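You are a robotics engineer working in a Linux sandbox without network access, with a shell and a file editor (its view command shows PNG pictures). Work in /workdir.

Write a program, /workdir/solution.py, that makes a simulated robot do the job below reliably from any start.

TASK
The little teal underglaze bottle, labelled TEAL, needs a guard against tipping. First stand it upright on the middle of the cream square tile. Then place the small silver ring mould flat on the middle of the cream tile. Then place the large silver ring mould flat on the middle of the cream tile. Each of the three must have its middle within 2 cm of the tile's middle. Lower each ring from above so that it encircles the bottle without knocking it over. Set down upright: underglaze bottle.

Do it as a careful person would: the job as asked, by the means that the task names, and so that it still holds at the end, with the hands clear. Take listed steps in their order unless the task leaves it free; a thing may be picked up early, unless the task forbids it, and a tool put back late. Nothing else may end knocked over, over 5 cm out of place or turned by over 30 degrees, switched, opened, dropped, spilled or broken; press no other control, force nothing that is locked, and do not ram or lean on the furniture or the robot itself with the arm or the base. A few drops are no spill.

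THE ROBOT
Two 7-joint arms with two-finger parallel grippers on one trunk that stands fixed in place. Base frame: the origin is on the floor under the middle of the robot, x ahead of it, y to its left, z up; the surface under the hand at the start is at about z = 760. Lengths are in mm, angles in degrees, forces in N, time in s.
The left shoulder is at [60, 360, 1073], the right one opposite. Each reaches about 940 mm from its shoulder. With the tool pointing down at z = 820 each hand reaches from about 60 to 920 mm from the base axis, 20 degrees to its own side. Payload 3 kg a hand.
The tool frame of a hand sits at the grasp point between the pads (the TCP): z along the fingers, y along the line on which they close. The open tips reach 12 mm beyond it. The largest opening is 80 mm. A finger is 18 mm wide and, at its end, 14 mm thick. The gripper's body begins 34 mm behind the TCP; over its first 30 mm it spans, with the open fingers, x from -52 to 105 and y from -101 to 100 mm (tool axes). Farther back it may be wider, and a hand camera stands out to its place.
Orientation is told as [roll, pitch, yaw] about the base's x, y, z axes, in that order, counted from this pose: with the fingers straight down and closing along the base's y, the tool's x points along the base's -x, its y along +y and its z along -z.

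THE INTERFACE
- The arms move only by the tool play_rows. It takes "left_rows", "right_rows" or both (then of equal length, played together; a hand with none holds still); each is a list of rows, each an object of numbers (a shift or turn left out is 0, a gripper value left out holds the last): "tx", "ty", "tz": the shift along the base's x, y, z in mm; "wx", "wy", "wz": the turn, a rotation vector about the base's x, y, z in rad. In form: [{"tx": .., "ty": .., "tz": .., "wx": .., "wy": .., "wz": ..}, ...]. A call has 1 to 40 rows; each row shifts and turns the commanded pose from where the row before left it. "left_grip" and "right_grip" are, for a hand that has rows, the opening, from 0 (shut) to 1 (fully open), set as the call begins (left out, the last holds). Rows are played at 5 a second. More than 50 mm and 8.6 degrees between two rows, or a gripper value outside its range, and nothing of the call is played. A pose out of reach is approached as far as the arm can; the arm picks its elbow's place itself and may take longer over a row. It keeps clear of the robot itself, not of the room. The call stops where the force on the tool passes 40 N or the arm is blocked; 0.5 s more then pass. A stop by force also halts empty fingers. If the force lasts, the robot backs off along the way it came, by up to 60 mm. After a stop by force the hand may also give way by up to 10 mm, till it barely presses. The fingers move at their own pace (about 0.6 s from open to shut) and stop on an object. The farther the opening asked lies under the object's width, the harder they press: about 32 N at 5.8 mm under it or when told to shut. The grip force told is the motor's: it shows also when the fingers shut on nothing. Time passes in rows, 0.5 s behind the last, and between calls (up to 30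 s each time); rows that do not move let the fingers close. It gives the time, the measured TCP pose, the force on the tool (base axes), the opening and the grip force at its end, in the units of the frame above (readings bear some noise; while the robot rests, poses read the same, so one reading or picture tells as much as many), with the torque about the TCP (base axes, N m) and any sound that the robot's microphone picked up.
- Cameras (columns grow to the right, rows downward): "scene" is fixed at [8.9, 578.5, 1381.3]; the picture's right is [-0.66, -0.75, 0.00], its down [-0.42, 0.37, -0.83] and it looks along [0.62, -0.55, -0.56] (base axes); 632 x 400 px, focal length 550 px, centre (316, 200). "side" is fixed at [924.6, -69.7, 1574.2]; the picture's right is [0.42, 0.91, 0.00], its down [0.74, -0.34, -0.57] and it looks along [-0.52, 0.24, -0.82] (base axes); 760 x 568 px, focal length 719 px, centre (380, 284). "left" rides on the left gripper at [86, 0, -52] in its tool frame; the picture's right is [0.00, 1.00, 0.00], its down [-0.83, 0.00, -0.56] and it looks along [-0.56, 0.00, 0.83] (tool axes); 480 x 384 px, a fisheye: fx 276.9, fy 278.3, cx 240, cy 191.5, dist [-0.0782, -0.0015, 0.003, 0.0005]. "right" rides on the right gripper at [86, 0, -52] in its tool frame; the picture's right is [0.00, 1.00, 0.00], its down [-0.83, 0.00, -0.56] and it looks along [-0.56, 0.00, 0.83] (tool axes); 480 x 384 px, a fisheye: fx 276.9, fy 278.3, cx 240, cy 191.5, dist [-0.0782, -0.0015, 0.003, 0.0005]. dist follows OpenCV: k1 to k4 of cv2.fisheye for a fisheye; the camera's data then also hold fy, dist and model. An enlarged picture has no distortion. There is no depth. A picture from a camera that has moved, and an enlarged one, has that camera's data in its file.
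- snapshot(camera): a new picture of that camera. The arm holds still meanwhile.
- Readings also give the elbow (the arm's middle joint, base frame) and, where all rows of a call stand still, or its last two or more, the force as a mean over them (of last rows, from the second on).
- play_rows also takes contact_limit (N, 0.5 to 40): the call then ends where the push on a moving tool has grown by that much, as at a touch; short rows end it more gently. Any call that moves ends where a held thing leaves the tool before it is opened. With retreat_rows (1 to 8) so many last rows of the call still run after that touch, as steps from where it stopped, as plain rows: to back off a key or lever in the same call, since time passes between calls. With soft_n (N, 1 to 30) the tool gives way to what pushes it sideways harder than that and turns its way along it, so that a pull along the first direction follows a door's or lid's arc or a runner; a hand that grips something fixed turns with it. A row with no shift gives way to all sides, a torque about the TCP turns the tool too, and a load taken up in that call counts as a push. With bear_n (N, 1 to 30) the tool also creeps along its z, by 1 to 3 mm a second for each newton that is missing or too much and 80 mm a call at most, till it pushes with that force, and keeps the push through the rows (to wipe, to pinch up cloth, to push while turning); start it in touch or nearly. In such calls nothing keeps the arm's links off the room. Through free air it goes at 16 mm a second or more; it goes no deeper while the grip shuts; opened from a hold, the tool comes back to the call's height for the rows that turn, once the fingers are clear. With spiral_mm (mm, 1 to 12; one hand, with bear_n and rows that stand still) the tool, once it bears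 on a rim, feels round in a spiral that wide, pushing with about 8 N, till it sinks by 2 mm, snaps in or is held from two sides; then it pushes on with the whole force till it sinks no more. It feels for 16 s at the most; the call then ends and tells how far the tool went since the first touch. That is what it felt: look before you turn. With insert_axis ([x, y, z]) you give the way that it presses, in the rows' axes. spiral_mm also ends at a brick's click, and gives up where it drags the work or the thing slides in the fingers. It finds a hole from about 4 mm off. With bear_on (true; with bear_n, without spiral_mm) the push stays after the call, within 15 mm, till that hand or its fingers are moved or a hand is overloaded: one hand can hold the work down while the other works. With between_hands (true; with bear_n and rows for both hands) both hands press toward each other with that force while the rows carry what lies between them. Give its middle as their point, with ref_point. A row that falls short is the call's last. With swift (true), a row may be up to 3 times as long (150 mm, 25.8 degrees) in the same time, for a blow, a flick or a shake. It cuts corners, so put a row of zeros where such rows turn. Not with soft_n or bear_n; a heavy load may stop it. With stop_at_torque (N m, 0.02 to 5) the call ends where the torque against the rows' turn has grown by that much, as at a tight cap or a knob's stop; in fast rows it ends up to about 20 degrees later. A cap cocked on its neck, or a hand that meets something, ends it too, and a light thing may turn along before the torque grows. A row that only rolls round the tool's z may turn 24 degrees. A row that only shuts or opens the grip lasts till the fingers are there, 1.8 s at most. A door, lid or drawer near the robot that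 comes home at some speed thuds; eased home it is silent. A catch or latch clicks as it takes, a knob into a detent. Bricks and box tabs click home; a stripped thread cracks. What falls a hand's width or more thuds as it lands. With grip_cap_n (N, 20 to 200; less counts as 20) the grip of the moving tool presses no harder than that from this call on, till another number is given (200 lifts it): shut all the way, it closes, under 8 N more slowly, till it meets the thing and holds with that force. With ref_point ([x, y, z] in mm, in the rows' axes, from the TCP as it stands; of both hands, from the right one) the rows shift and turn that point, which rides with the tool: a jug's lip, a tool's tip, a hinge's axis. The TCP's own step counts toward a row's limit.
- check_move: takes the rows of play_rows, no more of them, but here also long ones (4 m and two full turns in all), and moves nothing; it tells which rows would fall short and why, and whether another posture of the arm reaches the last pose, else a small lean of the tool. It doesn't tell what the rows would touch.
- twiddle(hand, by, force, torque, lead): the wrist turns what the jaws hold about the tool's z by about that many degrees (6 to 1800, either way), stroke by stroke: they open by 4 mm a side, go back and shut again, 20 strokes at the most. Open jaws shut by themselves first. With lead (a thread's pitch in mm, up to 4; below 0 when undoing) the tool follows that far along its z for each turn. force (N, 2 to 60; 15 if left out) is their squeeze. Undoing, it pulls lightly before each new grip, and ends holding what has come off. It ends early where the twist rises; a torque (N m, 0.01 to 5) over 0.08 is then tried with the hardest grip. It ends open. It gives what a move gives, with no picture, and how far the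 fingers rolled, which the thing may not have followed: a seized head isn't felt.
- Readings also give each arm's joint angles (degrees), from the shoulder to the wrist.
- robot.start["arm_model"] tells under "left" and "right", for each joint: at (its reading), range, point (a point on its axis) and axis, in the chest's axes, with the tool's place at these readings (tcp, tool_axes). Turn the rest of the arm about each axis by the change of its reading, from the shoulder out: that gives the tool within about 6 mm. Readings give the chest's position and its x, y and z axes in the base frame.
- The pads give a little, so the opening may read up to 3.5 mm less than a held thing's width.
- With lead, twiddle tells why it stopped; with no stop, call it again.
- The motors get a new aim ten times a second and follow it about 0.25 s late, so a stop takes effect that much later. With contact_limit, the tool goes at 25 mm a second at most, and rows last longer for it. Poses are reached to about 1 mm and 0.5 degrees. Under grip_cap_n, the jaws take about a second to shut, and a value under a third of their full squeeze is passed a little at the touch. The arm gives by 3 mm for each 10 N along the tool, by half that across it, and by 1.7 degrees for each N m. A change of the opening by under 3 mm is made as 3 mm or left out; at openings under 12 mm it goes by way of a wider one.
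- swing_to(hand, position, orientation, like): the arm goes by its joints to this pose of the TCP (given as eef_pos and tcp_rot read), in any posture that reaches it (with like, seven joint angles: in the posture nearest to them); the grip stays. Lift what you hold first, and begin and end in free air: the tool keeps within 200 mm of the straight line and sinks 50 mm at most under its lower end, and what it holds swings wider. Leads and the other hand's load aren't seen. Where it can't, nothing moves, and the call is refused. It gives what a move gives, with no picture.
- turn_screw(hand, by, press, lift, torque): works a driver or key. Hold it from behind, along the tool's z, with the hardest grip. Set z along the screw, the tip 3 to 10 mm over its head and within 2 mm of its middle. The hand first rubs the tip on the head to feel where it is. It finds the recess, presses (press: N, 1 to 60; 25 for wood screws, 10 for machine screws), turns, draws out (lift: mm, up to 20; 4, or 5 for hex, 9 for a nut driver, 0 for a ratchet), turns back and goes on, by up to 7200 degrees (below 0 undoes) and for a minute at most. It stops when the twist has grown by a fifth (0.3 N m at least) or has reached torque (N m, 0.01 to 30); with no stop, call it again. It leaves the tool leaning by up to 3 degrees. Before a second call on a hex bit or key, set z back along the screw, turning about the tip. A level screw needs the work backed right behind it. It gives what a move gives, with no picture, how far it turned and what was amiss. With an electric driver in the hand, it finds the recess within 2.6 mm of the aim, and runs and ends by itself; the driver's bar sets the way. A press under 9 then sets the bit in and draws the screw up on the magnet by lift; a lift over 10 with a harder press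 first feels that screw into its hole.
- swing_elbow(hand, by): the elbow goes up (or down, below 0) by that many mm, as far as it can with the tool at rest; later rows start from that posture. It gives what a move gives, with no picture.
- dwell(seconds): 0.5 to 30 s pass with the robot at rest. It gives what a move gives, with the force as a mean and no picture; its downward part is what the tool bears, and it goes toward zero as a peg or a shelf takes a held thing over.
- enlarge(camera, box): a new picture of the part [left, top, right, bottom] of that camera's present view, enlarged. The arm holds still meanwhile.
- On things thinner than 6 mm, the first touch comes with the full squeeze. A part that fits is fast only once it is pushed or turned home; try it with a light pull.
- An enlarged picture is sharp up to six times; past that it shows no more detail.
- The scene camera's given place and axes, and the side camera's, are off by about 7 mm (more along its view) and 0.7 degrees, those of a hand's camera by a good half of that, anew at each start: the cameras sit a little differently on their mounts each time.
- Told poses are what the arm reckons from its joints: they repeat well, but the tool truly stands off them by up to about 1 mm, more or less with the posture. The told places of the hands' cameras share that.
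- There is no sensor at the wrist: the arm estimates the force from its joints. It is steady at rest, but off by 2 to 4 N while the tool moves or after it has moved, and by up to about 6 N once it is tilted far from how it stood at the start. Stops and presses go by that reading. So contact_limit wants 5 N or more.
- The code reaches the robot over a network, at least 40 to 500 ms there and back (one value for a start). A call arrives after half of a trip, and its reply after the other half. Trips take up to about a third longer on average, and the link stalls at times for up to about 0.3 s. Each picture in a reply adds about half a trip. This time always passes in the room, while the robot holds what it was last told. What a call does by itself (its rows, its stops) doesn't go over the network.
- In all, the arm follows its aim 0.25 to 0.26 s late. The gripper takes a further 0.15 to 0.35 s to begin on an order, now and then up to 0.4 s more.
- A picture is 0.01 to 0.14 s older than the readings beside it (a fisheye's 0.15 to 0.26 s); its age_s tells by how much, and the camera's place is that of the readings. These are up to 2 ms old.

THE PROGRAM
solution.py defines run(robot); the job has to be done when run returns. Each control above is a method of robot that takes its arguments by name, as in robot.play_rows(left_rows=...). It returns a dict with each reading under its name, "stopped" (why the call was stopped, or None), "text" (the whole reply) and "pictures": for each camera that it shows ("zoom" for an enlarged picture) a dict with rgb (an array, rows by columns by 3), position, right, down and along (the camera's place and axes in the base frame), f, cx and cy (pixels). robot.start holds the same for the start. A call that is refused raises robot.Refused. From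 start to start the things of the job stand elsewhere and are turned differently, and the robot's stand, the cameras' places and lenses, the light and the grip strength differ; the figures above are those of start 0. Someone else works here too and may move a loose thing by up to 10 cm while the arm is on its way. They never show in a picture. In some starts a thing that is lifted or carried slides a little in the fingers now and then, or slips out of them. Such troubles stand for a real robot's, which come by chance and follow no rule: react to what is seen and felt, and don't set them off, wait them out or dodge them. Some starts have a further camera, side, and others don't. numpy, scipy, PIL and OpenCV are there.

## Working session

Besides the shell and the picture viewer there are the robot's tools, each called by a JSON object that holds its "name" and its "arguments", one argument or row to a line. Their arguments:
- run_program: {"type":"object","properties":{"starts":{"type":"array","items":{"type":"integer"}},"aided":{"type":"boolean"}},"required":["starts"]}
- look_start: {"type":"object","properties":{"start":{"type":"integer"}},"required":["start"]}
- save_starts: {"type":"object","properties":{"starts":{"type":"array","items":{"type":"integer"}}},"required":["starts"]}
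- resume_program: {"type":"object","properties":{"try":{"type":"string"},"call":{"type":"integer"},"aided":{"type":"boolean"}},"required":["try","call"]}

Start 0 reads:
clock: 0.0
left_eef_pos: [581.9, 372.2, 1069.8]
left_tcp_rot: [0.0, 0.0, 0.0]
left_ft_force: [0.0, 0.0, 0.0]
left_ft_torque: [0.0, 0.0, 0.0]
left_gripper_width: 80.0
left_grip_force: 0.0
left_joint angles: [-1.2, -4.2, -0.2, 123.7, 0.0, 60.4, -1.4]
left_elbow: [118.9, 361.0, 1394.1]
right_eef_pos: [494.2, -190.3, 978.6]
right_tcp_rot: [0.0, 0.0, 0.0]
right_ft_force: [0.0, 0.0, 0.0]
right_ft_torque: [0.0, 0.0, 0.0]
right_gripper_width: 80.0
right_grip_force: 0.2
right_joint angles: [16.0, -6.4, 5.4, 140.9, 0.8, 45.4, 20.8]
right_elbow: [101.9, -340.0, 1396.0]
chest position: [0.0, 0.1, 1072.9]
chest axes: [[1.0, -0.0004, 0.0], [0.0004, 1.0, 0.0], [0.0, 0.0, 1.0]]
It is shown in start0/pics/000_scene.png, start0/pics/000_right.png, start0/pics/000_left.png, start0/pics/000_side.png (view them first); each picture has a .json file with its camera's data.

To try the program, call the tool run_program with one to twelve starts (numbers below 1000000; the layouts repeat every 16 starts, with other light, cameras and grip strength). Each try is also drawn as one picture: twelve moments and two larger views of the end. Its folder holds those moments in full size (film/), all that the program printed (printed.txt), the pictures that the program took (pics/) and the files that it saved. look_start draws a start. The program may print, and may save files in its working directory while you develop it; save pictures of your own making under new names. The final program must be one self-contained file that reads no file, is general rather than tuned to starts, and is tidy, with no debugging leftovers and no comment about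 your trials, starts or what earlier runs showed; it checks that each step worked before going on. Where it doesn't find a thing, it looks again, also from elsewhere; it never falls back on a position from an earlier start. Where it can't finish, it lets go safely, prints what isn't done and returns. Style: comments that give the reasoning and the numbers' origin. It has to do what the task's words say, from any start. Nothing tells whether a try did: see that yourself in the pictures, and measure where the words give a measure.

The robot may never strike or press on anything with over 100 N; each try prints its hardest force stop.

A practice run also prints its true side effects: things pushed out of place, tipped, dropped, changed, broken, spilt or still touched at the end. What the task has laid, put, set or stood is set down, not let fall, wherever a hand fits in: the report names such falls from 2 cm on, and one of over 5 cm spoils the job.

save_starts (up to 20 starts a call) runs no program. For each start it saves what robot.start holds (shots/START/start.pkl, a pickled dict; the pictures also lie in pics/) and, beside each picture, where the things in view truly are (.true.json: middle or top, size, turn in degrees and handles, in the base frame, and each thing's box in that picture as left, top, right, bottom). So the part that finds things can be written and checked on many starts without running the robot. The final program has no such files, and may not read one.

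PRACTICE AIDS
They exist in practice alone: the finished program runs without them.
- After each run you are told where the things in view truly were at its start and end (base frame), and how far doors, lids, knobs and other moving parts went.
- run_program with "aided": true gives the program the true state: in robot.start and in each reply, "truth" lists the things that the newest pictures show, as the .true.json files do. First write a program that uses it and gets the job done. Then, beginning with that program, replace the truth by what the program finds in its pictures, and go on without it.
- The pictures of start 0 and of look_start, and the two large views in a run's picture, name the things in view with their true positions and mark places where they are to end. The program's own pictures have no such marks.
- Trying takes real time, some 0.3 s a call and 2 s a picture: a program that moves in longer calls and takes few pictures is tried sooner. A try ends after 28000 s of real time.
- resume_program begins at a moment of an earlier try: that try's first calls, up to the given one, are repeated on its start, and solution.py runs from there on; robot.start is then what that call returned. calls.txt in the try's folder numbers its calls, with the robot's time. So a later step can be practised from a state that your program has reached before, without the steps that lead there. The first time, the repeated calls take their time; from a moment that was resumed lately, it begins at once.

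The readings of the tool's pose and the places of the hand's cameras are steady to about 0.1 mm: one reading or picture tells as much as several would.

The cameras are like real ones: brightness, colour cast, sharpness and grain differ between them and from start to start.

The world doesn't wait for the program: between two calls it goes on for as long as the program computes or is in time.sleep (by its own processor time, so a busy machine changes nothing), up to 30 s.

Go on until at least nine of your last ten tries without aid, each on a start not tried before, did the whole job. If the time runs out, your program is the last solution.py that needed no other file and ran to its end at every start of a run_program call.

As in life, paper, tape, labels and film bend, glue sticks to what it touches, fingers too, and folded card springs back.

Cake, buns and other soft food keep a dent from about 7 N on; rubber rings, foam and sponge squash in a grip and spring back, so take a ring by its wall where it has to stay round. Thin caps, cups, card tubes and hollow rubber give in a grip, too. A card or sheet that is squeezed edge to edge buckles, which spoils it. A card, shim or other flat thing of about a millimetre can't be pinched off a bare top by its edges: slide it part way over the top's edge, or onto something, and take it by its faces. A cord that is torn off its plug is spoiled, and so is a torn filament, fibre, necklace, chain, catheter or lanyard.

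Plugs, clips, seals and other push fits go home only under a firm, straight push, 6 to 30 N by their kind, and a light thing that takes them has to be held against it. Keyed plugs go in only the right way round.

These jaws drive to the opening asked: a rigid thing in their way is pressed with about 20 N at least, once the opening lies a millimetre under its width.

```bash
cd /workdir; ls -laR . | head -50; cat start0/pics/*.json
```

```text
.:
total 16
drwxr-xr-x  4 agent agent 4096 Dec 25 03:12 .
drwxr-xr-x 22 root  root  4096 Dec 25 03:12 ..
drwxr-xr-x  2 agent agent 4096 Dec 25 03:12 pics
drwxr-xr-x  3 agent agent 4096 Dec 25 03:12 start0

./pics:
total 8
drwxr-xr-x 2 agent agent 4096 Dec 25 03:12 .
drwxr-xr-x 4 agent agent 4096 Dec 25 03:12 ..

./start0:
total 12
drwxr-xr-x 3 agent agent 4096 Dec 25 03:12 .
drwxr-xr-x 4 agent agent 4096 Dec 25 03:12 ..
drwxr-xr-x 2 agent agent 4096 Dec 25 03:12 pics

./start0/pics:
total 1540
drwxr-xr-x 2 agent agent   4096 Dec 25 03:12 .
drwxr-xr-x 3 agent agent   4096 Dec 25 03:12 ..
-rw-r--r-- 1 agent agent    269 Jan  1  1970 000_left.json
-rw-r--r-- 1 agent agent 274347 Jan  1  1970 000_left.png
-rw-r--r-- 1 agent agent    270 Jan  1  1970 000_right.json
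-rw-r--r-- 1 agent agent 255378 Jan  1  1970 000_right.png
-rw-r--r-- 1 agent agent    192 Jan  1  1970 000_scene.json
-rw-r--r-- 1 agent agent 399914 Jan  1  1970 000_scene.png
-rw-r--r-- 1 agent agent    195 Jan  1  1970 000_side.json
-rw-r--r-- 1 agent agent 615344 Jan  1  1970 000_side.png
{"position": [495.8, 372.0, 1122.1], "right": [0.0019, 1.0, -0.0001], "down": [0.827, -0.0015, 0.5622], "along": [0.5622, -0.0012, -0.827], "f": 276.9, "cx": 240.0, "cy": 191.5, "fy": 278.3, "dist": [-0.0782, -0.0015, 0.003, 0.0005], "model": "fisheye", "age_s": 0.191}{"position": [408.4, -191.1, 1031.2], "right": [0.0012, 1.0, -0.0003], "down": [0.827, -0.0009, 0.5623], "along": [0.5623, -0.0008, -0.827], "f": 276.9, "cx": 240.0, "cy": 191.5, "fy": 278.3, "dist": [-0.0782, -0.0015, 0.003, 0.0005], "model": "fisheye", "age_s": 0.162}{"position": [8.9, 578.5, 1381.3], "right": [-0.66, -0.7513, 0.0], "down": [-0.4183, 0.3675, -0.8306], "along": [0.624, -0.5482, -0.5568], "f": 549.5, "cx": 316.0, "cy": 200.0, "age_s": 0.044}{"position": [924.6, -69.7, 1574.2], "right": [0.4198, 0.9076, 0.0], "down": [0.7444, -0.3443, -0.5722], "along": [-0.5193, 0.2402, -0.8201], "f": 719.0, "cx": 380.0, "cy": 284.0, "age_s": 0.036}
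```

View /workdir/start0/pics/000_scene.png

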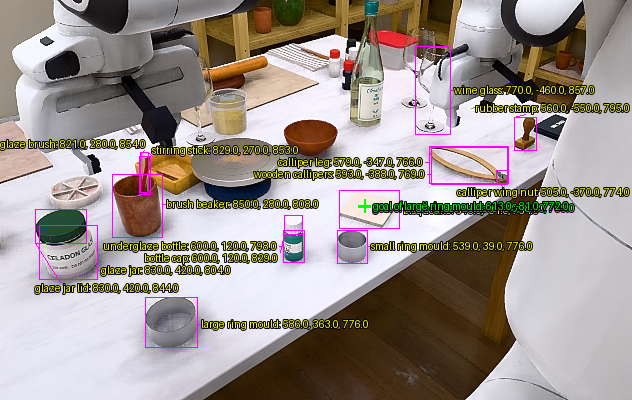

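View /workdir/start0/pics/000_side.png

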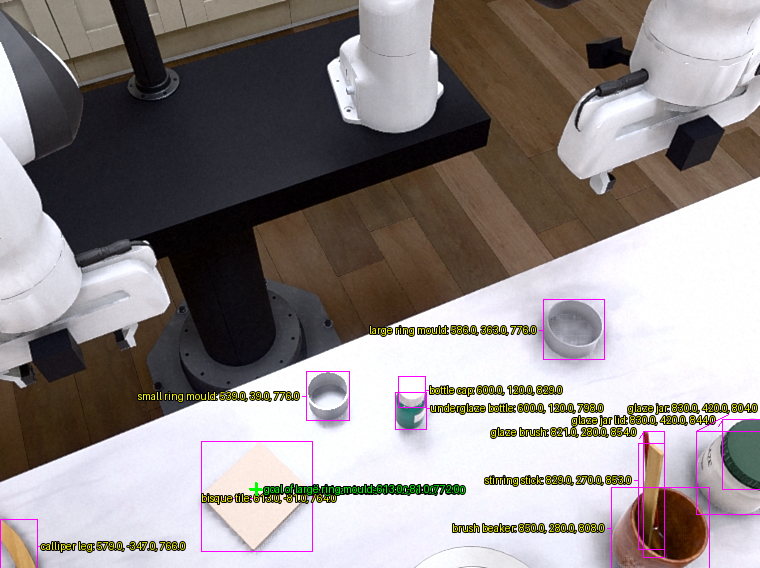

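View /workdir/start0/pics/000_left.png

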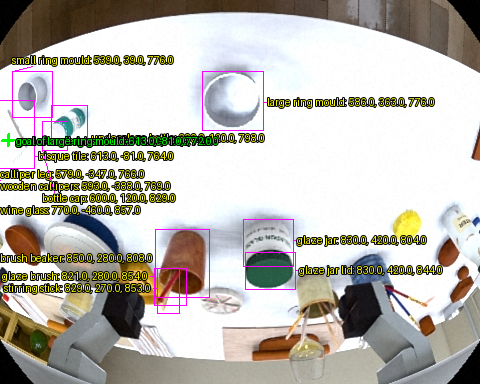

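View /workdir/start0/pics/000_right.png

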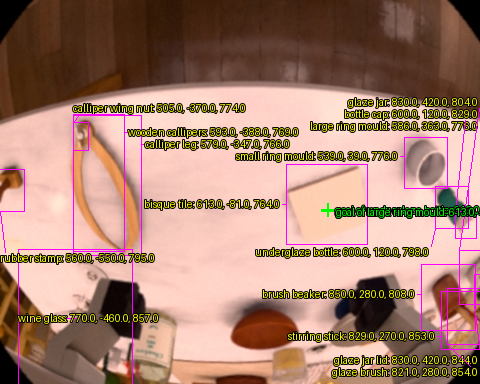

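{"name": "save_starts", "arguments": {
  "starts": [0,1,2,3,4,5,6,7,8,9,10,11,12,13,14,15]
}}

```text
shots/0: start.pkl, pics/000_scene.true.json, pics/000_right.true.json, pics/000_left.true.json, pics/000_side.true.json
shots/1: start.pkl, pics/000_scene.true.json, pics/000_right.true.json, pics/000_left.true.json, pics/000_side.true.json
shots/2: start.pkl, pics/000_scene.true.json, pics/000_right.true.json, pics/000_left.true.json, pics/000_side.true.json
shots/3: start.pkl, pics/000_scene.true.json, pics/000_right.true.json, pics/000_left.true.json, pics/000_side.true.json
shots/4: start.pkl, pics/000_scene.true.json, pics/000_right.true.json, pics/000_left.true.json, pics/000_side.true.json
shots/5: start.pkl, pics/000_scene.true.json, pics/000_right.true.json, pics/000_left.true.json, pics/000_side.true.json
shots/6: start.pkl, pics/000_scene.true.json, pics/000_right.true.json, pics/000_left.true.json, pics/000_side.true.json
shots/7: start.pkl, pics/000_scene.true.json, pics/000_right.true.json, pics/000_left.true.json, pics/000_side.true.json
shots/8: start.pkl, pics/000_scene.true.json, pics/000_right.true.json, pics/000_left.true.json, pics/000_side.true.json
shots/9: start.pkl, pics/000_scene.true.json, pics/000_right.true.json, pics/000_left.true.json, pics/000_side.true.json
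shots/10: start.pkl, pics/000_scene.true.json, pics/000_right.true.json, pics/000_left.true.json, pics/000_side.true.json
shots/11: start.pkl, pics/000_scene.true.json, pics/000_right.true.json, pics/000_left.true.json, pics/000_side.true.json
shots/12: start.pkl, pics/000_scene.true.json, pics/000_right.true.json, pics/000_left.true.json, pics/000_side.true.json
shots/13: start.pkl, pics/000_scene.true.json, pics/000_right.true.json, pics/000_left.true.json, pics/000_side.true.json
shots/14: start.pkl, pics/000_scene.true.json, pics/000_right.true.json, pics/000_left.true.json, pics/000_side.true.json
shots/15: start.pkl, pics/000_scene.true.json, pics/000_right.true.json, pics/000_left.true.json, pics/000_side.true.json
```

```bash
cd /workdir; ls -R shots | head -40; nproc; free -g; python3 -c "import cv2, numpy, scipy, sys; print(cv2.__version__, numpy.__version__, scipy.__version__, sys.version)"; pip list 2>/dev/null
```

```text
shots:
0
1
10
11
12
13
14
15
2
3
4
5
6
7
8
9

shots/0:
pics
start.pkl

shots/0/pics:
000_left.json
000_left.png
000_left.true.json
000_right.json
000_right.png
000_right.true.json
000_scene.json
000_scene.png
000_scene.true.json
000_side.json
000_side.png
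000_side.true.json

shots/1:
pics
start.pkl

2
               total        used        free      shared  buff/cache   available
Mem:               3           0           3           0           0           3
Swap:              0           0           0
4.12.0 2.3.5 1.16.1 3.13.15 (main, Aug  5 2026, 12:25:43) [GCC 15.3.0]
```

```bash
cd /workdir; cat shots/0/pics/000_scene.true.json; echo; python3 -c "
import pickle
s=pickle.load(open('shots/0/start.pkl','rb'))
for k,v in s.items():
    if k=='pictures':
        for c,p in v.items(): print(c,{a:(b if a!='rgb' else b.shape) for a,b in p.items()})
    else: print(k,repr(v))
"
```

```text
{"time_s": 0.0, "things": [{"name": "underglaze bottle", "centre": [600.0, 120.0, 798.0], "size": [35.0, 35.0, 76.0], "yaw": 180.0, "tilt": 0, "foot_top_z": [760.0, 836.0], "box": [283, 230, 304, 262]}, {"name": "bisque tile face", "top": [613.0, -81.0, 769.0], "size": [80.0, 80.0], "yaw": -72.0}, {"name": "small ring mould", "centre": [539.0, 39.0, 776.0], "size": [50.0, 50.0, 32.0], "yaw": -45.0, "tilt": 0, "foot_top_z": [760.0, 792.0], "box": [337, 230, 367, 263]}, {"name": "bisque tile", "centre": [613.0, -81.0, 764.0], "size": [90.0, 90.0, 9.0], "yaw": -68.0, "tilt": 0, "foot_top_z": [760.0, 769.0], "box": [339, 190, 399, 228]}, {"name": "large ring mould", "centre": [586.0, 363.0, 776.0], "size": [70.0, 70.0, 32.0], "yaw": -53.0, "tilt": 0, "foot_top_z": [760.0, 792.0], "box": [145, 297, 197, 347]}, {"name": "calliper wing nut", "centre": [505.0, -370.0, 774.0], "handles": [[505.0, -370.0, 776.0]], "moves": "turns", "axis": [0.0, 0.0, 1.0], "pivot": [505.0, -370.0, 760.0], "now": 0.0, "shut_open": [0.0, 180.0], "box": [496, 170, 508, 179]}, {"name": "calliper leg", "centre": [579.0, -347.0, 766.0], "handles": [[605.0, -330.0, 766.0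]], "moves": "turns", "axis": [0.0, 0.0, 1.0], "pivot": [505.0, -370.0, 760.0], "now": 0.0, "shut_open": [0.0, 60.0], "box": [429, 146, 508, 183]}, {"name": "wooden callipers", "centre": [593.0, -388.0, 769.0], "size": [203.0, 61.0, 18.0], "yaw": 180.0, "tilt": 0, "foot_top_z": [760.0, 778.0], "box": [431, 147, 507, 184]}, {"name": "glaze jar lid", "centre": [830.0, 420.0, 844.0], "size": [75.0, 74.0, 15.0], "yaw": -90.0, "tilt": 0, "foot_top_z": [836.0, 851.0], "box": [35, 209, 86, 243]}, {"name": "stirring stick", "centre": [829.0, 270.0, 853.0], "size": [16.0, 4.0, 180.0], "yaw": -177.0, "tilt": 21, "foot_top_z": [766.0, 940.0], "box": [140, 152, 148, 192]}, {"name": "bottle cap", "centre": [600.0, 120.0, 829.0], "size": [30.0, 30.0, 20.0], "yaw": 180.0, "tilt": 0, "foot_top_z": [819.0, 839.0], "box": [284, 215, 302, 234]}, {"name": "glaze brush", "centre": [821.0, 280.0, 854.0], "size": [18.0, 9.0, 190.0], "yaw": -174.0, "tilt": 27, "foot_top_z": [765.0, 943.0], "box": [139, 156, 150, 194]}, {"name": "glaze jar", "centre": [830.0, 420.0, 804.0], "size": [80.0, 80.0, 88.0], "yaw": -90.0, "tilt": 0, "foot_top_z": [760.0, 848.0], "box": [39, 225, 97, 279]}, {"name": "brush beaker", "centre": [850.0, 280.0, 808.0], "size": [76.0, 72.0, 95.0], "yaw": 180.0, "tilt": 0, "foot_top_z": [760.0, 855.0], "box": [112, 174, 162, 237]}, {"name": "wine glass", "centre": [770.0, -460.0, 857.0], "size": [84.0, 82.0, 195.0], "yaw": 180.0, "tilt": 0, "foot_top_z": [760.0, 955.0], "box": [415, 46, 450, 134]}, {"name": "rubber stamp", "centre": [560.0, -550.0, 795.0], "size": [50.0, 28.0, 71.0], "yaw": -90.0, "tilt": 0, "foot_top_z": [760.0, 831.0], "box": [514, 117, 536, 150]}]}
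stopped None
text 'clock: 0.0\nleft_eef_pos: [581.9, 372.2, 1069.8]\nleft_tcp_rot: [0.0, 0.0, 0.0]\nleft_ft_force: [0.0, 0.0, 0.0]\nleft_ft_torque: [0.0, 0.0, 0.0]\nleft_gripper_width: 80.0\nleft_grip_force: 0.0\nleft_joint angles: [-1.2, -4.2, -0.2, 123.7, 0.0, 60.4, -1.4]\nleft_elbow: [118.9, 361.0, 1394.1]\nright_eef_pos: [494.2, -190.3, 978.6]\nright_tcp_rot: [0.0, 0.0, 0.0]\nright_ft_force: [0.0, 0.0, 0.0]\nright_ft_torque: [0.0, 0.0, 0.0]\nright_gripper_width: 80.0\nright_grip_force: 0.2\nright_joint angles: [16.0, -6.4, 5.4, 140.9, 0.8, 45.4, 20.8]\nright_elbow: [101.9, -340.0, 1396.0]\nchest position: [0.0, 0.1, 1072.9]\nchest axes: [[1.0, -0.0004, 0.0], [0.0004, 1.0, 0.0], [0.0, 0.0, 1.0]]'
clock 0.0
left_eef_pos [581.9, 372.2, 1069.8]
left_tcp_rot [0.0, 0.0, 0.0]
left_ft_force [0.0, 0.0, 0.0]
left_ft_torque [0.0, 0.0, 0.0]
left_gripper_width 80.0
left_grip_force 0.0
left_joint angles [-1.2, -4.2, -0.2, 123.7, 0.0, 60.4, -1.4]
left_elbow [118.9, 361.0, 1394.1]
right_eef_pos [494.2, -190.3, 978.6]
right_tcp_rot [0.0, 0.0, 0.0]
right_ft_force [0.0, 0.0, 0.0]
right_ft_torque [0.0, 0.0, 0.0]
right_gripper_width 80.0
right_grip_force 0.2
right_joint angles [16.0, -6.4, 5.4, 140.9, 0.8, 45.4, 20.8]
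right_elbow [101.9, -340.0, 1396.0]
chest position [0.0, 0.1, 1072.9]
chest axes [[1.0, -0.0004, 0.0], [0.0004, 1.0, 0.0], [0.0, 0.0, 1.0]]
scene {'position': array([   8.9,  578.5, 1381.3]), 'right': array([-0.66  , -0.7513,  0.    ]), 'down': array([-0.4183,  0.3675, -0.8306]), 'along': array([ 0.624 , -0.5482, -0.5568]), 'f': 549.5, 'cx': 316.0, 'cy': 200.0, 'age_s': 0.044, 'rgb': (400, 632, 3)}
right {'position': array([ 408.4, -191.1, 1031.2]), 'right': array([ 1.2e-03,  1.0e+00, -3.0e-04]), 'down': array([ 0.827 , -0.0009,  0.5623]), 'along': array([ 5.623e-01, -8.000e-04, -8.270e-01]), 'f': 276.9, 'cx': 240.0, 'cy': 191.5, 'fy': 278.3, 'dist': array([-0.0782, -0.0015,  0.003 ,  0.0005]), 'model': 'fisheye', 'age_s': 0.162, 'rgb': (384, 480, 3)}
left {'position': array([ 495.8,  372. , 1122.1]), 'right': array([ 1.9e-03,  1.0e+00, -1.0e-04]), 'down': array([ 0.827 , -0.0015,  0.5622]), 'along': array([ 0.5622, -0.0012, -0.827 ]), 'f': 276.9, 'cx': 240.0, 'cy': 191.5, 'fy': 278.3, 'dist': array([-0.0782, -0.0015,  0.003 ,  0.0005]), 'model': 'fisheye', 'age_s': 0.191, 'rgb': (384, 480, 3)}
side {'position': array([ 924.6,  -69.7, 1574.2]), 'right': array([0.4198, 0.9076, 0.    ]), 'down': array([ 0.7444, -0.3443, -0.5722]), 'along': array([-0.5193,  0.2402, -0.8201]), 'f': 719.0, 'cx': 380.0, 'cy': 284.0, 'age_s': 0.036, 'rgb': (568, 760, 3)}
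arm_model {'left': {'at': [-1.19, -4.21, -0.17, 123.75, -0.02, 60.44, -1.37], 'range': [[-164.0, 164.0], [-99.0, 99.0], [-164.0, 164.0], [6.0, 174.0], [-164.0, 164.0], [-33.0, 179.0], [-209.0, 119.0]], 'point': [[60.0, 360.0, 0.0], [60.0, 360.0, 0.0], [36.8, 359.5, 315.1], [119.1, 361.5, 321.2], [493.7, 370.3, 203.6], [493.7, 370.3, 203.6], [581.7, 372.4, 96.7]], 'axis': [[0.0, 0.0, -1.0], [-0.0208, 0.9998, 0.0], [0.0733, 0.0015, -0.9973], [-0.0237, 0.9997, -0.0002], [-0.8698, -0.0205, 0.4931], [-0.0236, 0.9997, 0.0001], [-0.0003, -0.0001, 1.0]], 'slides': [False, False, False, False, False, False, False], 'tcp': [581.8, 372.4, -3.3], 'tool_axes': [[-1.0, 0.0004, -0.0003], [0.0004, 1.0, 0.0001], [0.0003, 0.0001, -1.0]]}, 'right': {'at': [15.96, -6.42, 5.43, 140.94, 0.84, 45.43, 20.76], 'range': [[-164.0, 164.0], [-99.0, 99.0], [-164.0, 164.0], [6.0, 174.0], [-164.0, 164.0], [-33.0, 179.0], [-209.0, 119.0]], 'point': [[60.0, -360.0, 0.0], [60.0, -360.0, 0.0], [26.0, -369.7, 314.0], [102.4, -339.8, 323.2], [411.9, -221.1, 112.6], [411.9, -221.1, 112.6], [494.3, -189.9, 5.7]], 'axis': [[0.0, 0.0, 1.0], [-0.2749, 0.9615, 0.0], [-0.1075, -0.0307, 0.9937], [-0.3642, 0.9313, -0.0106], [0.6665, 0.2526, -0.7014], [-0.3546, 0.935, -0.0001], [0.0005, 0.0, -1.0]], 'slides': [False, False, False, False, False, False, False], 'tcp': [494.3, -189.9, -94.3], 'tool_axes': [[-1.0, -0.0001, -0.0005], [-0.0001, 1.0, 0.0], [0.0005, 0.0, -1.0]]}}
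```

```bash
cd /workdir; cat > util.py <<'E'
import pickle, json, glob, numpy as np, cv2, os
def load(s):
    return pickle.load(open(f'/workdir/shots/{s}/start.pkl','rb'))
def truth(s):
    T={}
    for f in glob.glob(f'/workdir/shots/{s}/pics/*.true.json'):
        for t in json.load(open(f))['things']:
            T.setdefault(t['name'],t)
    return T
E
python3 -c "
from util import *
for s in range(16):
    st=load(s);T=truth(s)
    print('---',s,[k for k in ('scene','side','left','right') if k in st],st['left_eef_pos'],st['left_tcp_rot'],st['right_eef_pos'],st['right_tcp_rot'],st['chest position'],st['scene']['position'],st['side']['position'] if 'side' in st else None)
    for n in ['underglaze bottle','bottle cap','bisque tile','small ring mould','large ring mould']:
        t=T.get(n); print('   ',n,t and (t['centre'],t['size'],t['yaw'],t['tilt'],t['foot_top_z']))
    print('   others',[(n,t.get('centre')) for n,t in T.items() if n not in ['underglaze bottle','bottle cap','bisque tile','small ring mould','large ring mould','bisque tile face'] and 'size' in t])
"
```

```text
Traceback (most recent call last):
  File "<string>", line 5, in <module>
    print('---',s,[k for k in ('scene','side','left','right') if k in st],st['left_eef_pos'],st['left_tcp_rot'],st['right_eef_pos'],st['right_tcp_rot'],st['chest position'],st['scene']['position'],st['side']['position'] if 'side' in st else None)
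                                                                                                                                                                             ~~^^^^^^^^^
KeyError: 'scene'
```

```bash
cd /workdir; mkdir -p viz; python3 -c "
from util import *
for g in range(4):
    ims=[load(s)['scene']['rgb'] for s in range(4*g,4*g+4)]
    ims=[cv2.resize(i,(790,500)) for i in ims]
    m=np.vstack([np.hstack(ims[:2]),np.hstack(ims[2:])])
    cv2.imwrite(f'viz/scene{g}.png',m[:,:,::-1])
for s in range(16): print(s,load(s)['scene']['rgb'].shape,load(s)['scene']['f'],load(s)['left']['rgb'].shape,load(s)['left']['f'],load(s)['left'].get('model'),load(s)['right']['rgb'].shape,load(s)['right']['f'])
"
```

```text
Traceback (most recent call last):
  File "<string>", line 4, in <module>
    ims=[load(s)['scene']['rgb'] for s in range(4*g,4*g+4)]
         ~~~~~~~^^^^^^^^^
KeyError: 'scene'
```

```bash
cd /workdir; python3 -c "
from util import *
for s in range(16):
    st=load(s);T=truth(s);P=st['pictures']
    print('---',s,list(P),st['left_eef_pos'],st['left_tcp_rot'],st['right_eef_pos'],st['right_tcp_rot'],st['chest position'],P['scene']['position'],P['side']['position'] if 'side' in P else None)
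    for n in ['underglaze bottle','bottle cap','bisque tile','small ring mould','large ring mould']:
        t=T.get(n); print('   ',n,t and (t['centre'],t['size'],t['yaw'],t['tilt'],t['foot_top_z']))
    print('   others',[(n,t.get('centre')) for n,t in T.items() if n not in ['underglaze bottle','bottle cap','bisque tile','small ring mould','large ring mould','bisque tile face'] and 'size' in t])
"
```

```text
--- 0 ['scene', 'right', 'left', 'side'] [581.9, 372.2, 1069.8] [0.0, 0.0, 0.0] [494.2, -190.3, 978.6] [0.0, 0.0, 0.0] [0.0, 0.1, 1072.9] [   8.9  578.5 1381.3] [ 924.6  -69.7 1574.2]
    underglaze bottle ([600.0, 120.0, 798.0], [35.0, 35.0, 76.0], 180.0, 0, [760.0, 836.0])
    bottle cap ([600.0, 120.0, 829.0], [30.0, 30.0, 20.0], 180.0, 0, [819.0, 839.0])
    bisque tile ([613.0, -81.0, 764.0], [90.0, 90.0, 9.0], -68.0, 0, [760.0, 769.0])
    small ring mould ([539.0, 39.0, 776.0], [50.0, 50.0, 32.0], -45.0, 0, [760.0, 792.0])
    large ring mould ([586.0, 363.0, 776.0], [70.0, 70.0, 32.0], -53.0, 0, [760.0, 792.0])
   others [('wooden callipers', [593.0, -388.0, 769.0]), ('glaze jar lid', [830.0, 420.0, 844.0]), ('stirring stick', [829.0, 270.0, 853.0]), ('glaze brush', [821.0, 280.0, 854.0]), ('glaze jar', [830.0, 420.0, 804.0]), ('brush beaker', [850.0, 280.0, 808.0]), ('wine glass', [770.0, -460.0, 857.0]), ('rubber stamp', [560.0, -550.0, 795.0])]
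--- 1 ['scene', 'right', 'left', 'side'] [522.7, 233.7, 985.3] [0.0, 0.0, 0.0] [666.1, -172.1, 983.9] [0.0, 0.0, 0.0] [0.0, -0.0, 1073.1] [1160.7 -275.8 1330.1] [ 228.9 -592.2 1330.1]
    underglaze bottle ([650.0, 70.0, 798.0], [35.0, 35.0, 76.0], 180.0, 0, [760.0, 836.0])
    bottle cap ([650.0, 70.0, 829.0], [30.0, 30.0, 20.0], 180.0, 0, [819.0, 839.0])
    bisque tile ([555.0, 107.0, 764.0], [90.0, 90.0, 9.0], -84.0, 0, [760.0, 769.0])
    small ring mould ([632.0, -188.0, 776.0], [50.0, 50.0, 32.0], -87.0, 0, [760.0, 792.0])
    large ring mould ([720.0, 231.0, 776.0], [70.0, 70.0, 32.0], 154.0, 0, [760.0, 792.0])
   others [('unfired clay bowl', [920.0, -200.0, 787.0]), ('wooden callipers', [643.0, -438.0, 769.0]), ('banding wheel', [910.0, 10.0, 781.0]), ('stirring stick', [879.0, 220.0, 853.0]), ('glaze brush', [871.0, 230.0, 854.0]), ('white wine bottle', [950.0, -410.0, 908.0]), ('wine glass', [820.0, -510.0, 857.0])]
--- 2 ['scene', 'right', 'left', 'side'] [597.7, 285.4, 1053.9] [0.0, -0.1, 0.0] [536.8, -141.0, 980.0] [0.0, 0.0, 0.0] [-0.1, -0.1, 1073.0] [1084.7   78.5 1521.9] [1038.4  635.9 1778.4]
    underglaze bottle ([650.0, 170.0, 798.0], [35.0, 35.0, 76.0], 180.0, 0, [760.0, 836.0])
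    bottle cap ([650.0, 170.0, 829.0], [30.0, 30.0, 20.0], 180.0, 0, [819.0, 839.0])
    bisque tile ([602.0, 34.0, 764.0], [90.0, 90.0, 9.0], -35.0, 0, [760.0, 769.0])
    small ring mould ([669.0, -238.0, 776.0], [50.0, 50.0, 32.0], 169.0, 0, [760.0, 792.0])
    large ring mould ([676.0, 281.0, 776.0], [70.0, 70.0, 32.0], -9.0, 0, [760.0, 792.0])
   others [('wooden callipers', [643.0, -338.0, 769.0]), ('stirring stick', [879.0, 320.0, 853.0]), ('glaze brush', [871.0, 330.0, 854.0]), ('glaze jar lid', [880.0, 470.0, 844.0]), ('brush beaker', [900.0, 330.0, 808.0]), ('wine glass', [820.0, -410.0, 857.0]), ('rubber stamp', [610.0, -500.0, 795.0]), ('glaze jar', [880.0, 470.0, 804.0])]
--- 3 ['scene', 'right', 'left', 'side'] [539.0, 199.0, 1043.1] [0.0, 0.0, 0.0] [465.7, -230.6, 1006.0] [0.0, 0.0, -0.1] [-0.1, -0.1, 1073.1] [1505.7   51.8 1557.8] [ 795.2 -605.5 1424.9]
    underglaze bottle ([600.0, 70.0, 798.0], [35.0, 35.0, 76.0], 180.0, 0, [760.0, 836.0])
    bottle cap ([600.0, 70.0, 829.0], [30.0, 30.0, 20.0], 180.0, 0, [819.0, 839.0])
    bisque tile ([596.0, -62.0, 764.0], [90.0, 90.0, 9.0], 137.0, 0, [760.0, 769.0])
    small ring mould ([622.0, -303.0, 776.0], [50.0, 50.0, 32.0], -73.0, 0, [760.0, 792.0])
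    large ring mould ([626.0, 287.0, 776.0], [70.0, 70.0, 32.0], -101.0, 0, [760.0, 792.0])
   others [('wooden callipers', [593.0, -438.0, 769.0]), ('stirring stick', [829.0, 220.0, 853.0]), ('glaze brush', [821.0, 230.0, 854.0]), ('glaze jar lid', [830.0, 370.0, 844.0]), ('brush beaker', [850.0, 230.0, 808.0]), ('glaze jar', [830.0, 370.0, 804.0]), ('wine glass', [770.0, -510.0, 857.0])]
--- 4 ['scene', 'right', 'left', 'side'] [538.2, 183.1, 1019.2] [0.0, 0.0, 0.0] [524.7, -231.3, 969.3] [0.0, 0.0, 0.0] [0.1, -0.0, 1072.8] [1306.5 -571.9 1475.9] [ 876.1  502.3 1360.3]
    underglaze bottle ([650.0, 120.0, 798.0], [35.0, 35.0, 76.0], 180.0, 0, [760.0, 836.0])
    bottle cap ([650.0, 120.0, 829.0], [30.0, 30.0, 20.0], 180.0, 0, [819.0, 839.0])
    bisque tile ([656.0, 2.0, 764.0], [90.0, 90.0, 9.0], -131.0, 0, [760.0, 769.0])
    small ring mould ([569.0, -238.0, 776.0], [50.0, 50.0, 32.0], -110.0, 0, [760.0, 792.0])
    large ring mould ([558.0, 200.0, 776.0], [70.0, 70.0, 32.0], 70.0, 0, [760.0, 792.0])
   others [('wooden callipers', [643.0, -388.0, 769.0]), ('rubber stamp', [610.0, -550.0, 795.0]), ('wine glass', [820.0, -460.0, 857.0]), ('stirring stick', [879.0, 270.0, 853.0]), ('glaze brush', [871.0, 280.0, 854.0]), ('brush beaker', [900.0, 280.0, 808.0]), ('unfired clay bowl', [920.0, -150.0, 787.0])]
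--- 5 ['scene', 'right', 'left', 'side'] [620.3, 230.2, 1053.1] [0.0, 0.0, 0.0] [632.3, -293.0, 1015.9] [0.0, 0.0, 0.0] [0.1, -0.2, 1073.0] [1133.3  -16.3 1445. ] [ 871.6  718.4 1685.6]
    underglaze bottle ([650.0, 120.0, 798.0], [35.0, 35.0, 76.0], 180.0, 0, [760.0, 836.0])
    bottle cap ([650.0, 120.0, 829.0], [30.0, 30.0, 20.0], 180.0, 0, [819.0, 839.0])
    bisque tile ([611.0, -146.0, 764.0], [90.0, 90.0, 9.0], 58.0, 0, [760.0, 769.0])
    small ring mould ([776.0, -129.0, 776.0], [50.0, 50.0, 32.0], 22.0, 0, [760.0, 792.0])
    large ring mould ([765.0, 102.0, 776.0], [70.0, 70.0, 32.0], -103.0, 0, [760.0, 792.0])
   others [('wooden callipers', [643.0, -388.0, 769.0]), ('wine glass', [820.0, -460.0, 857.0]), ('lid', [950.0, -360.0, 1047.0]), ('stirring stick', [879.0, 270.0, 853.0]), ('glaze brush', [871.0, 280.0, 854.0]), ('rubber stamp', [610.0, -550.0, 795.0]), ('white wine bottle', [950.0, -360.0, 908.0]), ('brush beaker', [900.0, 280.0, 808.0])]
--- 6 ['scene', 'right', 'left', 'side'] [615.6, 163.6, 1007.2] [0.0, 0.1, 0.0] [477.3, -253.0, 1016.3] [0.0, 0.0, -0.1] [0.1, -0.0, 1072.9] [1041.3 -356.2 1475.1] [ 922.7  275.1 1474.7]
    underglaze bottle ([650.0, 20.0, 798.0], [35.0, 35.0, 76.0], 180.0, 0, [760.0, 836.0])
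    bottle cap ([650.0, 20.0, 829.0], [30.0, 30.0, 20.0], 180.0, 0, [819.0, 839.0])
    bisque tile ([646.0, -116.0, 764.0], [90.0, 90.0, 9.0], -48.0, 0, [760.0, 769.0])
    small ring mould ([556.0, -389.0, 776.0], [50.0, 50.0, 32.0], 57.0, 0, [760.0, 792.0])
    large ring mould ([564.0, 108.0, 776.0], [70.0, 70.0, 32.0], -27.0, 0, [760.0, 792.0])
   others [('stirring stick', [879.0, 170.0, 853.0]), ('glaze brush', [871.0, 180.0, 854.0]), ('glaze jar lid', [880.0, 320.0, 844.0]), ('brush beaker', [900.0, 180.0, 808.0]), ('glaze jar', [880.0, 320.0, 804.0]), ('wooden callipers', [643.0, -488.0, 769.0]), ('banding wheel', [910.0, -40.0, 781.0])]
--- 7 ['scene', 'right', 'left', 'side'] [533.3, 153.6, 1065.5] [0.0, 0.0, -0.2] [430.0, -310.0, 973.9] [0.0, -0.1, -0.2] [0.1, 0.1, 1073.0] [1051.7   78.2 1511.8] [1378.9 -478.8 1597.7]
    underglaze bottle ([650.0, 20.0, 798.0], [35.0, 35.0, 76.0], 180.0, 0, [760.0, 836.0])
    bottle cap ([650.0, 20.0, 829.0], [30.0, 30.0, 20.0], 180.0, 0, [819.0, 839.0])
    bisque tile ([579.0, -256.0, 764.0], [90.0, 90.0, 9.0], -9.0, 0, [760.0, 769.0])
    small ring mould ([795.0, -178.0, 776.0], [50.0, 50.0, 32.0], -130.0, 0, [760.0, 792.0])
    large ring mould ([747.0, 104.0, 776.0], [70.0, 70.0, 32.0], -91.0, 0, [760.0, 792.0])
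   others [('wooden callipers', [643.0, -488.0, 769.0]), ('stirring stick', [879.0, 170.0, 853.0]), ('glaze brush', [871.0, 180.0, 854.0]), ('rubber stamp', [610.0, -650.0, 795.0]), ('glaze jar lid', [880.0, 320.0, 844.0])]
--- 8 ['scene', 'right', 'left', 'side'] [500.7, 151.8, 1060.4] [0.0, 0.0, 0.0] [561.7, -278.6, 1070.5] [0.0, 0.0, -0.2] [-0.0, 0.0, 1073.0] [ 221.6 -600.6 1400. ] [ 923.4 -101.3 1545.8]
    underglaze bottle ([650.0, 70.0, 798.0], [35.0, 35.0, 76.0], 180.0, 0, [760.0, 836.0])
    bottle cap ([650.0, 70.0, 829.0], [30.0, 30.0, 20.0], 180.0, 0, [819.0, 839.0])
    bisque tile ([572.0, -257.0, 764.0], [90.0, 90.0, 9.0], -67.0, 0, [760.0, 769.0])
    small ring mould ([555.0, -103.0, 776.0], [50.0, 50.0, 32.0], -101.0, 0, [760.0, 792.0])
    large ring mould ([553.0, 129.0, 776.0], [70.0, 70.0, 32.0], 155.0, 0, [760.0, 792.0])
   others [('wooden callipers', [643.0, -438.0, 769.0]), ('wine glass', [820.0, -510.0, 857.0]), ('rubber stamp', [610.0, -600.0, 795.0]), ('stirring stick', [879.0, 220.0, 853.0]), ('glaze brush', [871.0, 230.0, 854.0])]
--- 9 ['scene', 'right', 'left', 'side'] [532.0, 200.7, 1034.8] [0.0, -0.1, -0.1] [505.6, -265.7, 1045.9] [0.0, 0.0, -0.1] [0.0, 0.2, 1072.9] [1283.   103.5 1286.4] [1142.6 -833.4 1453. ]
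    underglaze bottle ([700.0, 120.0, 798.0], [35.0, 35.0, 76.0], 180.0, 0, [760.0, 836.0])
    bottle cap ([700.0, 120.0, 829.0], [30.0, 30.0, 20.0], 180.0, 0, [819.0, 839.0])
    bisque tile ([687.0, -72.0, 764.0], [90.0, 90.0, 9.0], -178.0, 0, [760.0, 769.0])
    small ring mould ([809.0, -171.0, 776.0], [50.0, 50.0, 32.0], -178.0, 0, [760.0, 792.0])
    large ring mould ([666.0, 202.0, 776.0], [70.0, 70.0, 32.0], 131.0, 0, [760.0, 792.0])
   others [('wooden callipers', [693.0, -388.0, 769.0]), ('rubber stamp', [660.0, -550.0, 795.0]), ('stirring stick', [929.0, 270.0, 853.0]), ('wine glass', [870.0, -460.0, 857.0]), ('glaze brush', [921.0, 280.0, 854.0])]
--- 10 ['scene', 'right', 'left', 'side'] [611.0, 205.2, 985.8] [0.0, -0.1, -0.1] [543.4, -205.1, 1034.1] [0.0, 0.0, 0.0] [-0.1, -0.1, 1072.9] [1077.2  185.1 1623. ] [1131.2 -642.4 1786.8]
    underglaze bottle ([700.0, 70.0, 798.0], [35.0, 35.0, 76.0], 180.0, 0, [760.0, 836.0])
    bottle cap ([700.0, 70.0, 829.0], [30.0, 30.0, 20.0], 180.0, 0, [819.0, 839.0])
    bisque tile ([712.0, -93.0, 764.0], [90.0, 90.0, 9.0], -108.0, 0, [760.0, 769.0])
    small ring mould ([699.0, -337.0, 776.0], [50.0, 50.0, 32.0], -128.0, 0, [760.0, 792.0])
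    large ring mould ([625.0, 377.0, 776.0], [70.0, 70.0, 32.0], -38.0, 0, [760.0, 792.0])
   others [('stirring stick', [929.0, 220.0, 853.0]), ('glaze brush', [921.0, 230.0, 854.0]), ('glaze jar lid', [930.0, 370.0, 844.0]), ('wooden callipers', [693.0, -438.0, 769.0]), ('brush beaker', [950.0, 230.0, 808.0]), ('glaze jar', [930.0, 370.0, 804.0])]
--- 11 ['scene', 'right', 'left', 'side'] [508.0, 181.8, 979.7] [0.0, 0.0, 0.0] [509.6, -331.8, 970.2] [-0.1, 0.0, -0.1] [0.1, -0.1, 1072.9] [ 995.  -546.7 1300.7] [1068.4  496.5 1715.4]
    underglaze bottle ([600.0, 70.0, 798.0], [35.0, 35.0, 76.0], 180.0, 0, [760.0, 836.0])
    bottle cap ([600.0, 70.0, 829.0], [30.0, 30.0, 20.0], 180.0, 0, [819.0, 839.0])
    bisque tile ([506.0, -151.0, 764.0], [90.0, 90.0, 9.0], -3.0, 0, [760.0, 769.0])
    small ring mould ([706.0, -185.0, 776.0], [50.0, 50.0, 32.0], -163.0, 0, [760.0, 792.0])
    large ring mould ([715.0, 41.0, 776.0], [70.0, 70.0, 32.0], -129.0, 0, [760.0, 792.0])
   others [('wooden callipers', [593.0, -438.0, 769.0]), ('rubber stamp', [560.0, -600.0, 795.0]), ('wine glass', [770.0, -510.0, 857.0]), ('stirring stick', [829.0, 220.0, 853.0]), ('glaze brush', [821.0, 230.0, 854.0]), ('brush beaker', [850.0, 230.0, 808.0]), ('glaze jar lid', [830.0, 370.0, 844.0]), ('lid', [900.0, -410.0, 1047.0])]
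--- 12 ['scene', 'right', 'left', 'side'] [657.4, 227.0, 1004.9] [0.0, -0.1, 0.0] [523.7, -235.9, 1002.6] [0.1, 0.0, -0.2] [-0.1, -0.0, 1072.9] [1030.3  502.4 1488.7] [1171.3 -197.4 1544.4]
    underglaze bottle ([650.0, 20.0, 798.0], [35.0, 35.0, 76.0], 180.0, 0, [760.0, 836.0])
    bottle cap ([650.0, 20.0, 829.0], [30.0, 30.0, 20.0], 180.0, 0, [819.0, 839.0])
    bisque tile ([773.0, -194.0, 764.0], [90.0, 90.0, 9.0], -8.0, 0, [760.0, 769.0])
    small ring mould ([706.0, -326.0, 776.0], [50.0, 50.0, 32.0], -63.0, 0, [760.0, 792.0])
    large ring mould ([604.0, 319.0, 776.0], [70.0, 70.0, 32.0], -114.0, 0, [760.0, 792.0])
   others [('stirring stick', [879.0, 170.0, 853.0]), ('glaze brush', [871.0, 180.0, 854.0]), ('glaze jar lid', [880.0, 320.0, 844.0]), ('glaze jar', [880.0, 320.0, 804.0]), ('brush beaker', [900.0, 180.0, 808.0]), ('wooden callipers', [643.0, -488.0, 769.0]), ('banding wheel', [910.0, -40.0, 781.0])]
--- 13 ['scene', 'right', 'left', 'side'] [503.2, 118.3, 1038.3] [0.0, 0.0, -0.1] [489.0, -252.0, 1016.6] [0.0, 0.0, 0.0] [-0.1, -0.0, 1072.9] [ 779.4 -533.7 1504.4] [ 920.3  310.  1505. ]
    underglaze bottle ([650.0, 20.0, 798.0], [35.0, 35.0, 76.0], 180.0, 0, [760.0, 836.0])
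    bottle cap ([650.0, 20.0, 829.0], [30.0, 30.0, 20.0], 180.0, 0, [819.0, 839.0])
    bisque tile ([575.0, -154.0, 764.0], [90.0, 90.0, 9.0], 121.0, 0, [760.0, 769.0])
    small ring mould ([745.0, -168.0, 776.0], [50.0, 50.0, 32.0], 101.0, 0, [760.0, 792.0])
    large ring mould ([771.0, 84.0, 776.0], [70.0, 70.0, 32.0], -94.0, 0, [760.0, 792.0])
   others [('wooden callipers', [643.0, -488.0, 769.0]), ('stirring stick', [879.0, 170.0, 853.0]), ('glaze brush', [871.0, 180.0, 854.0])]
--- 14 ['scene', 'right', 'left', 'side'] [585.8, 168.8, 997.5] [0.0, 0.0, -0.1] [634.0, -289.9, 991.8] [0.0, 0.0, 0.0] [-0.1, -0.0, 1073.2] [1084.2   46.5 1601.3] [1798.9  189.8 1942.1]
    underglaze bottle ([700.0, 70.0, 798.0], [35.0, 35.0, 76.0], 180.0, 0, [760.0, 836.0])
    bottle cap ([700.0, 70.0, 829.0], [30.0, 30.0, 20.0], 180.0, 0, [819.0, 839.0])
    bisque tile ([725.0, -173.0, 764.0], [90.0, 90.0, 9.0], -2.0, 0, [760.0, 769.0])
    small ring mould ([601.0, -227.0, 776.0], [50.0, 50.0, 32.0], 180.0, 0, [760.0, 792.0])
    large ring mould ([835.0, 149.0, 776.0], [70.0, 70.0, 32.0], 30.0, 0, [760.0, 792.0])
   others [('wooden callipers', [693.0, -438.0, 769.0]), ('wine glass', [870.0, -510.0, 857.0]), ('rubber stamp', [660.0, -600.0, 795.0]), ('stirring stick', [929.0, 220.0, 853.0]), ('glaze brush', [921.0, 230.0, 854.0]), ('lid', [1000.0, -410.0, 1047.0]), ('white wine bottle', [1000.0, -410.0, 908.0]), ('unfired clay bowl', [970.0, -200.0, 787.0])]
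--- 15 ['scene', 'right', 'left', 'side'] [482.7, 46.7, 1008.9] [0.0, 0.0, -0.1] [407.7, -328.0, 1045.2] [0.0, 0.0, 0.0] [-0.0, 0.1, 1072.8] [ 842.6  250.6 1453.3] [ 956.2 -477.2 1453.3]
    underglaze bottle ([650.0, 20.0, 798.0], [35.0, 35.0, 76.0], 180.0, 0, [760.0, 836.0])
    bottle cap ([650.0, 20.0, 829.0], [30.0, 30.0, 20.0], 180.0, 0, [819.0, 839.0])
    bisque tile ([561.0, -192.0, 764.0], [90.0, 90.0, 9.0], -21.0, 0, [760.0, 769.0])
    small ring mould ([600.0, -398.0, 776.0], [50.0, 50.0, 32.0], 11.0, 0, [760.0, 792.0])
    large ring mould ([707.0, -100.0, 776.0], [70.0, 70.0, 32.0], -73.0, 0, [760.0, 792.0])
   others [('wooden callipers', [643.0, -488.0, 769.0]), ('stirring stick', [879.0, 170.0, 853.0])]
```

```bash
cd /workdir; mkdir -p viz; python3 -c "
from util import *
for g in range(4):
    ims=[load(s)['pictures']['scene']['rgb'] for s in range(4*g,4*g+4)]
    ims=[cv2.resize(i,(790,500)) for i in ims]
    m=np.vstack([np.hstack(ims[:2]),np.hstack(ims[2:])])
    cv2.imwrite(f'viz/scene{g}.png',m[:,:,::-1])
for s in range(16): 
    P=load(s)['pictures']; print(s,[(k,p['rgb'].shape,p['f'],p.get('model')) for k,p in P.items()])
"
```

```text
0 [('scene', (400, 632, 3), 549.5, None), ('right', (384, 480, 3), 276.9, 'fisheye'), ('left', (384, 480, 3), 276.9, 'fisheye'), ('side', (568, 760, 3), 719.0, None)]
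1 [('scene', (400, 632, 3), 549.5, None), ('right', (384, 480, 3), 276.9, 'fisheye'), ('left', (384, 480, 3), 276.9, 'fisheye'), ('side', (568, 760, 3), 780.3, None)]
2 [('scene', (400, 632, 3), 549.5, None), ('right', (384, 480, 3), 276.9, 'fisheye'), ('left', (384, 480, 3), 276.9, 'fisheye'), ('side', (568, 760, 3), 780.3, None)]
3 [('scene', (400, 632, 3), 549.5, None), ('right', (384, 480, 3), 276.9, 'fisheye'), ('left', (384, 480, 3), 276.9, 'fisheye'), ('side', (568, 760, 3), 620.5, None)]
4 [('scene', (400, 632, 3), 549.5, None), ('right', (384, 480, 3), 276.9, 'fisheye'), ('left', (384, 480, 3), 276.9, 'fisheye'), ('side', (568, 760, 3), 675.4, None)]
5 [('scene', (400, 632, 3), 513.4, None), ('right', (384, 480, 3), 276.9, 'fisheye'), ('left', (384, 480, 3), 276.9, 'fisheye'), ('side', (568, 760, 3), 780.3, None)]
6 [('scene', (400, 632, 3), 549.5, None), ('right', (384, 480, 3), 276.9, 'fisheye'), ('left', (384, 480, 3), 276.9, 'fisheye'), ('side', (568, 760, 3), 636.9, None)]
7 [('scene', (400, 632, 3), 456.4, None), ('right', (384, 480, 3), 276.9, 'fisheye'), ('left', (384, 480, 3), 276.9, 'fisheye'), ('side', (568, 760, 3), 780.3, None)]
8 [('scene', (400, 632, 3), 474.7, None), ('right', (384, 480, 3), 276.9, 'fisheye'), ('left', (384, 480, 3), 276.9, 'fisheye'), ('side', (568, 760, 3), 780.3, None)]
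9 [('scene', (400, 632, 3), 549.5, None), ('right', (384, 480, 3), 276.9, 'fisheye'), ('left', (384, 480, 3), 276.9, 'fisheye'), ('side', (568, 760, 3), 780.3, None)]
10 [('scene', (400, 632, 3), 506.1, None), ('right', (384, 480, 3), 276.9, 'fisheye'), ('left', (384, 480, 3), 276.9, 'fisheye'), ('side', (568, 760, 3), 780.3, None)]
11 [('scene', (400, 632, 3), 549.5, None), ('right', (384, 480, 3), 276.9, 'fisheye'), ('left', (384, 480, 3), 276.9, 'fisheye'), ('side', (568, 760, 3), 780.3, None)]
12 [('scene', (400, 632, 3), 510.8, None), ('right', (384, 480, 3), 276.9, 'fisheye'), ('left', (384, 480, 3), 276.9, 'fisheye'), ('side', (568, 760, 3), 760.1, None)]
13 [('scene', (400, 632, 3), 549.5, None), ('right', (384, 480, 3), 276.9, 'fisheye'), ('left', (384, 480, 3), 276.9, 'fisheye'), ('side', (568, 760, 3), 643.9, None)]
14 [('scene', (400, 632, 3), 415.2, None), ('right', (384, 480, 3), 276.9, 'fisheye'), ('left', (384, 480, 3), 276.9, 'fisheye'), ('side', (568, 760, 3), 780.3, None)]
15 [('scene', (400, 632, 3), 482.6, None), ('right', (384, 480, 3), 276.9, 'fisheye'), ('left', (384, 480, 3), 276.9, 'fisheye'), ('side', (568, 760, 3), 780.3, None)]
```

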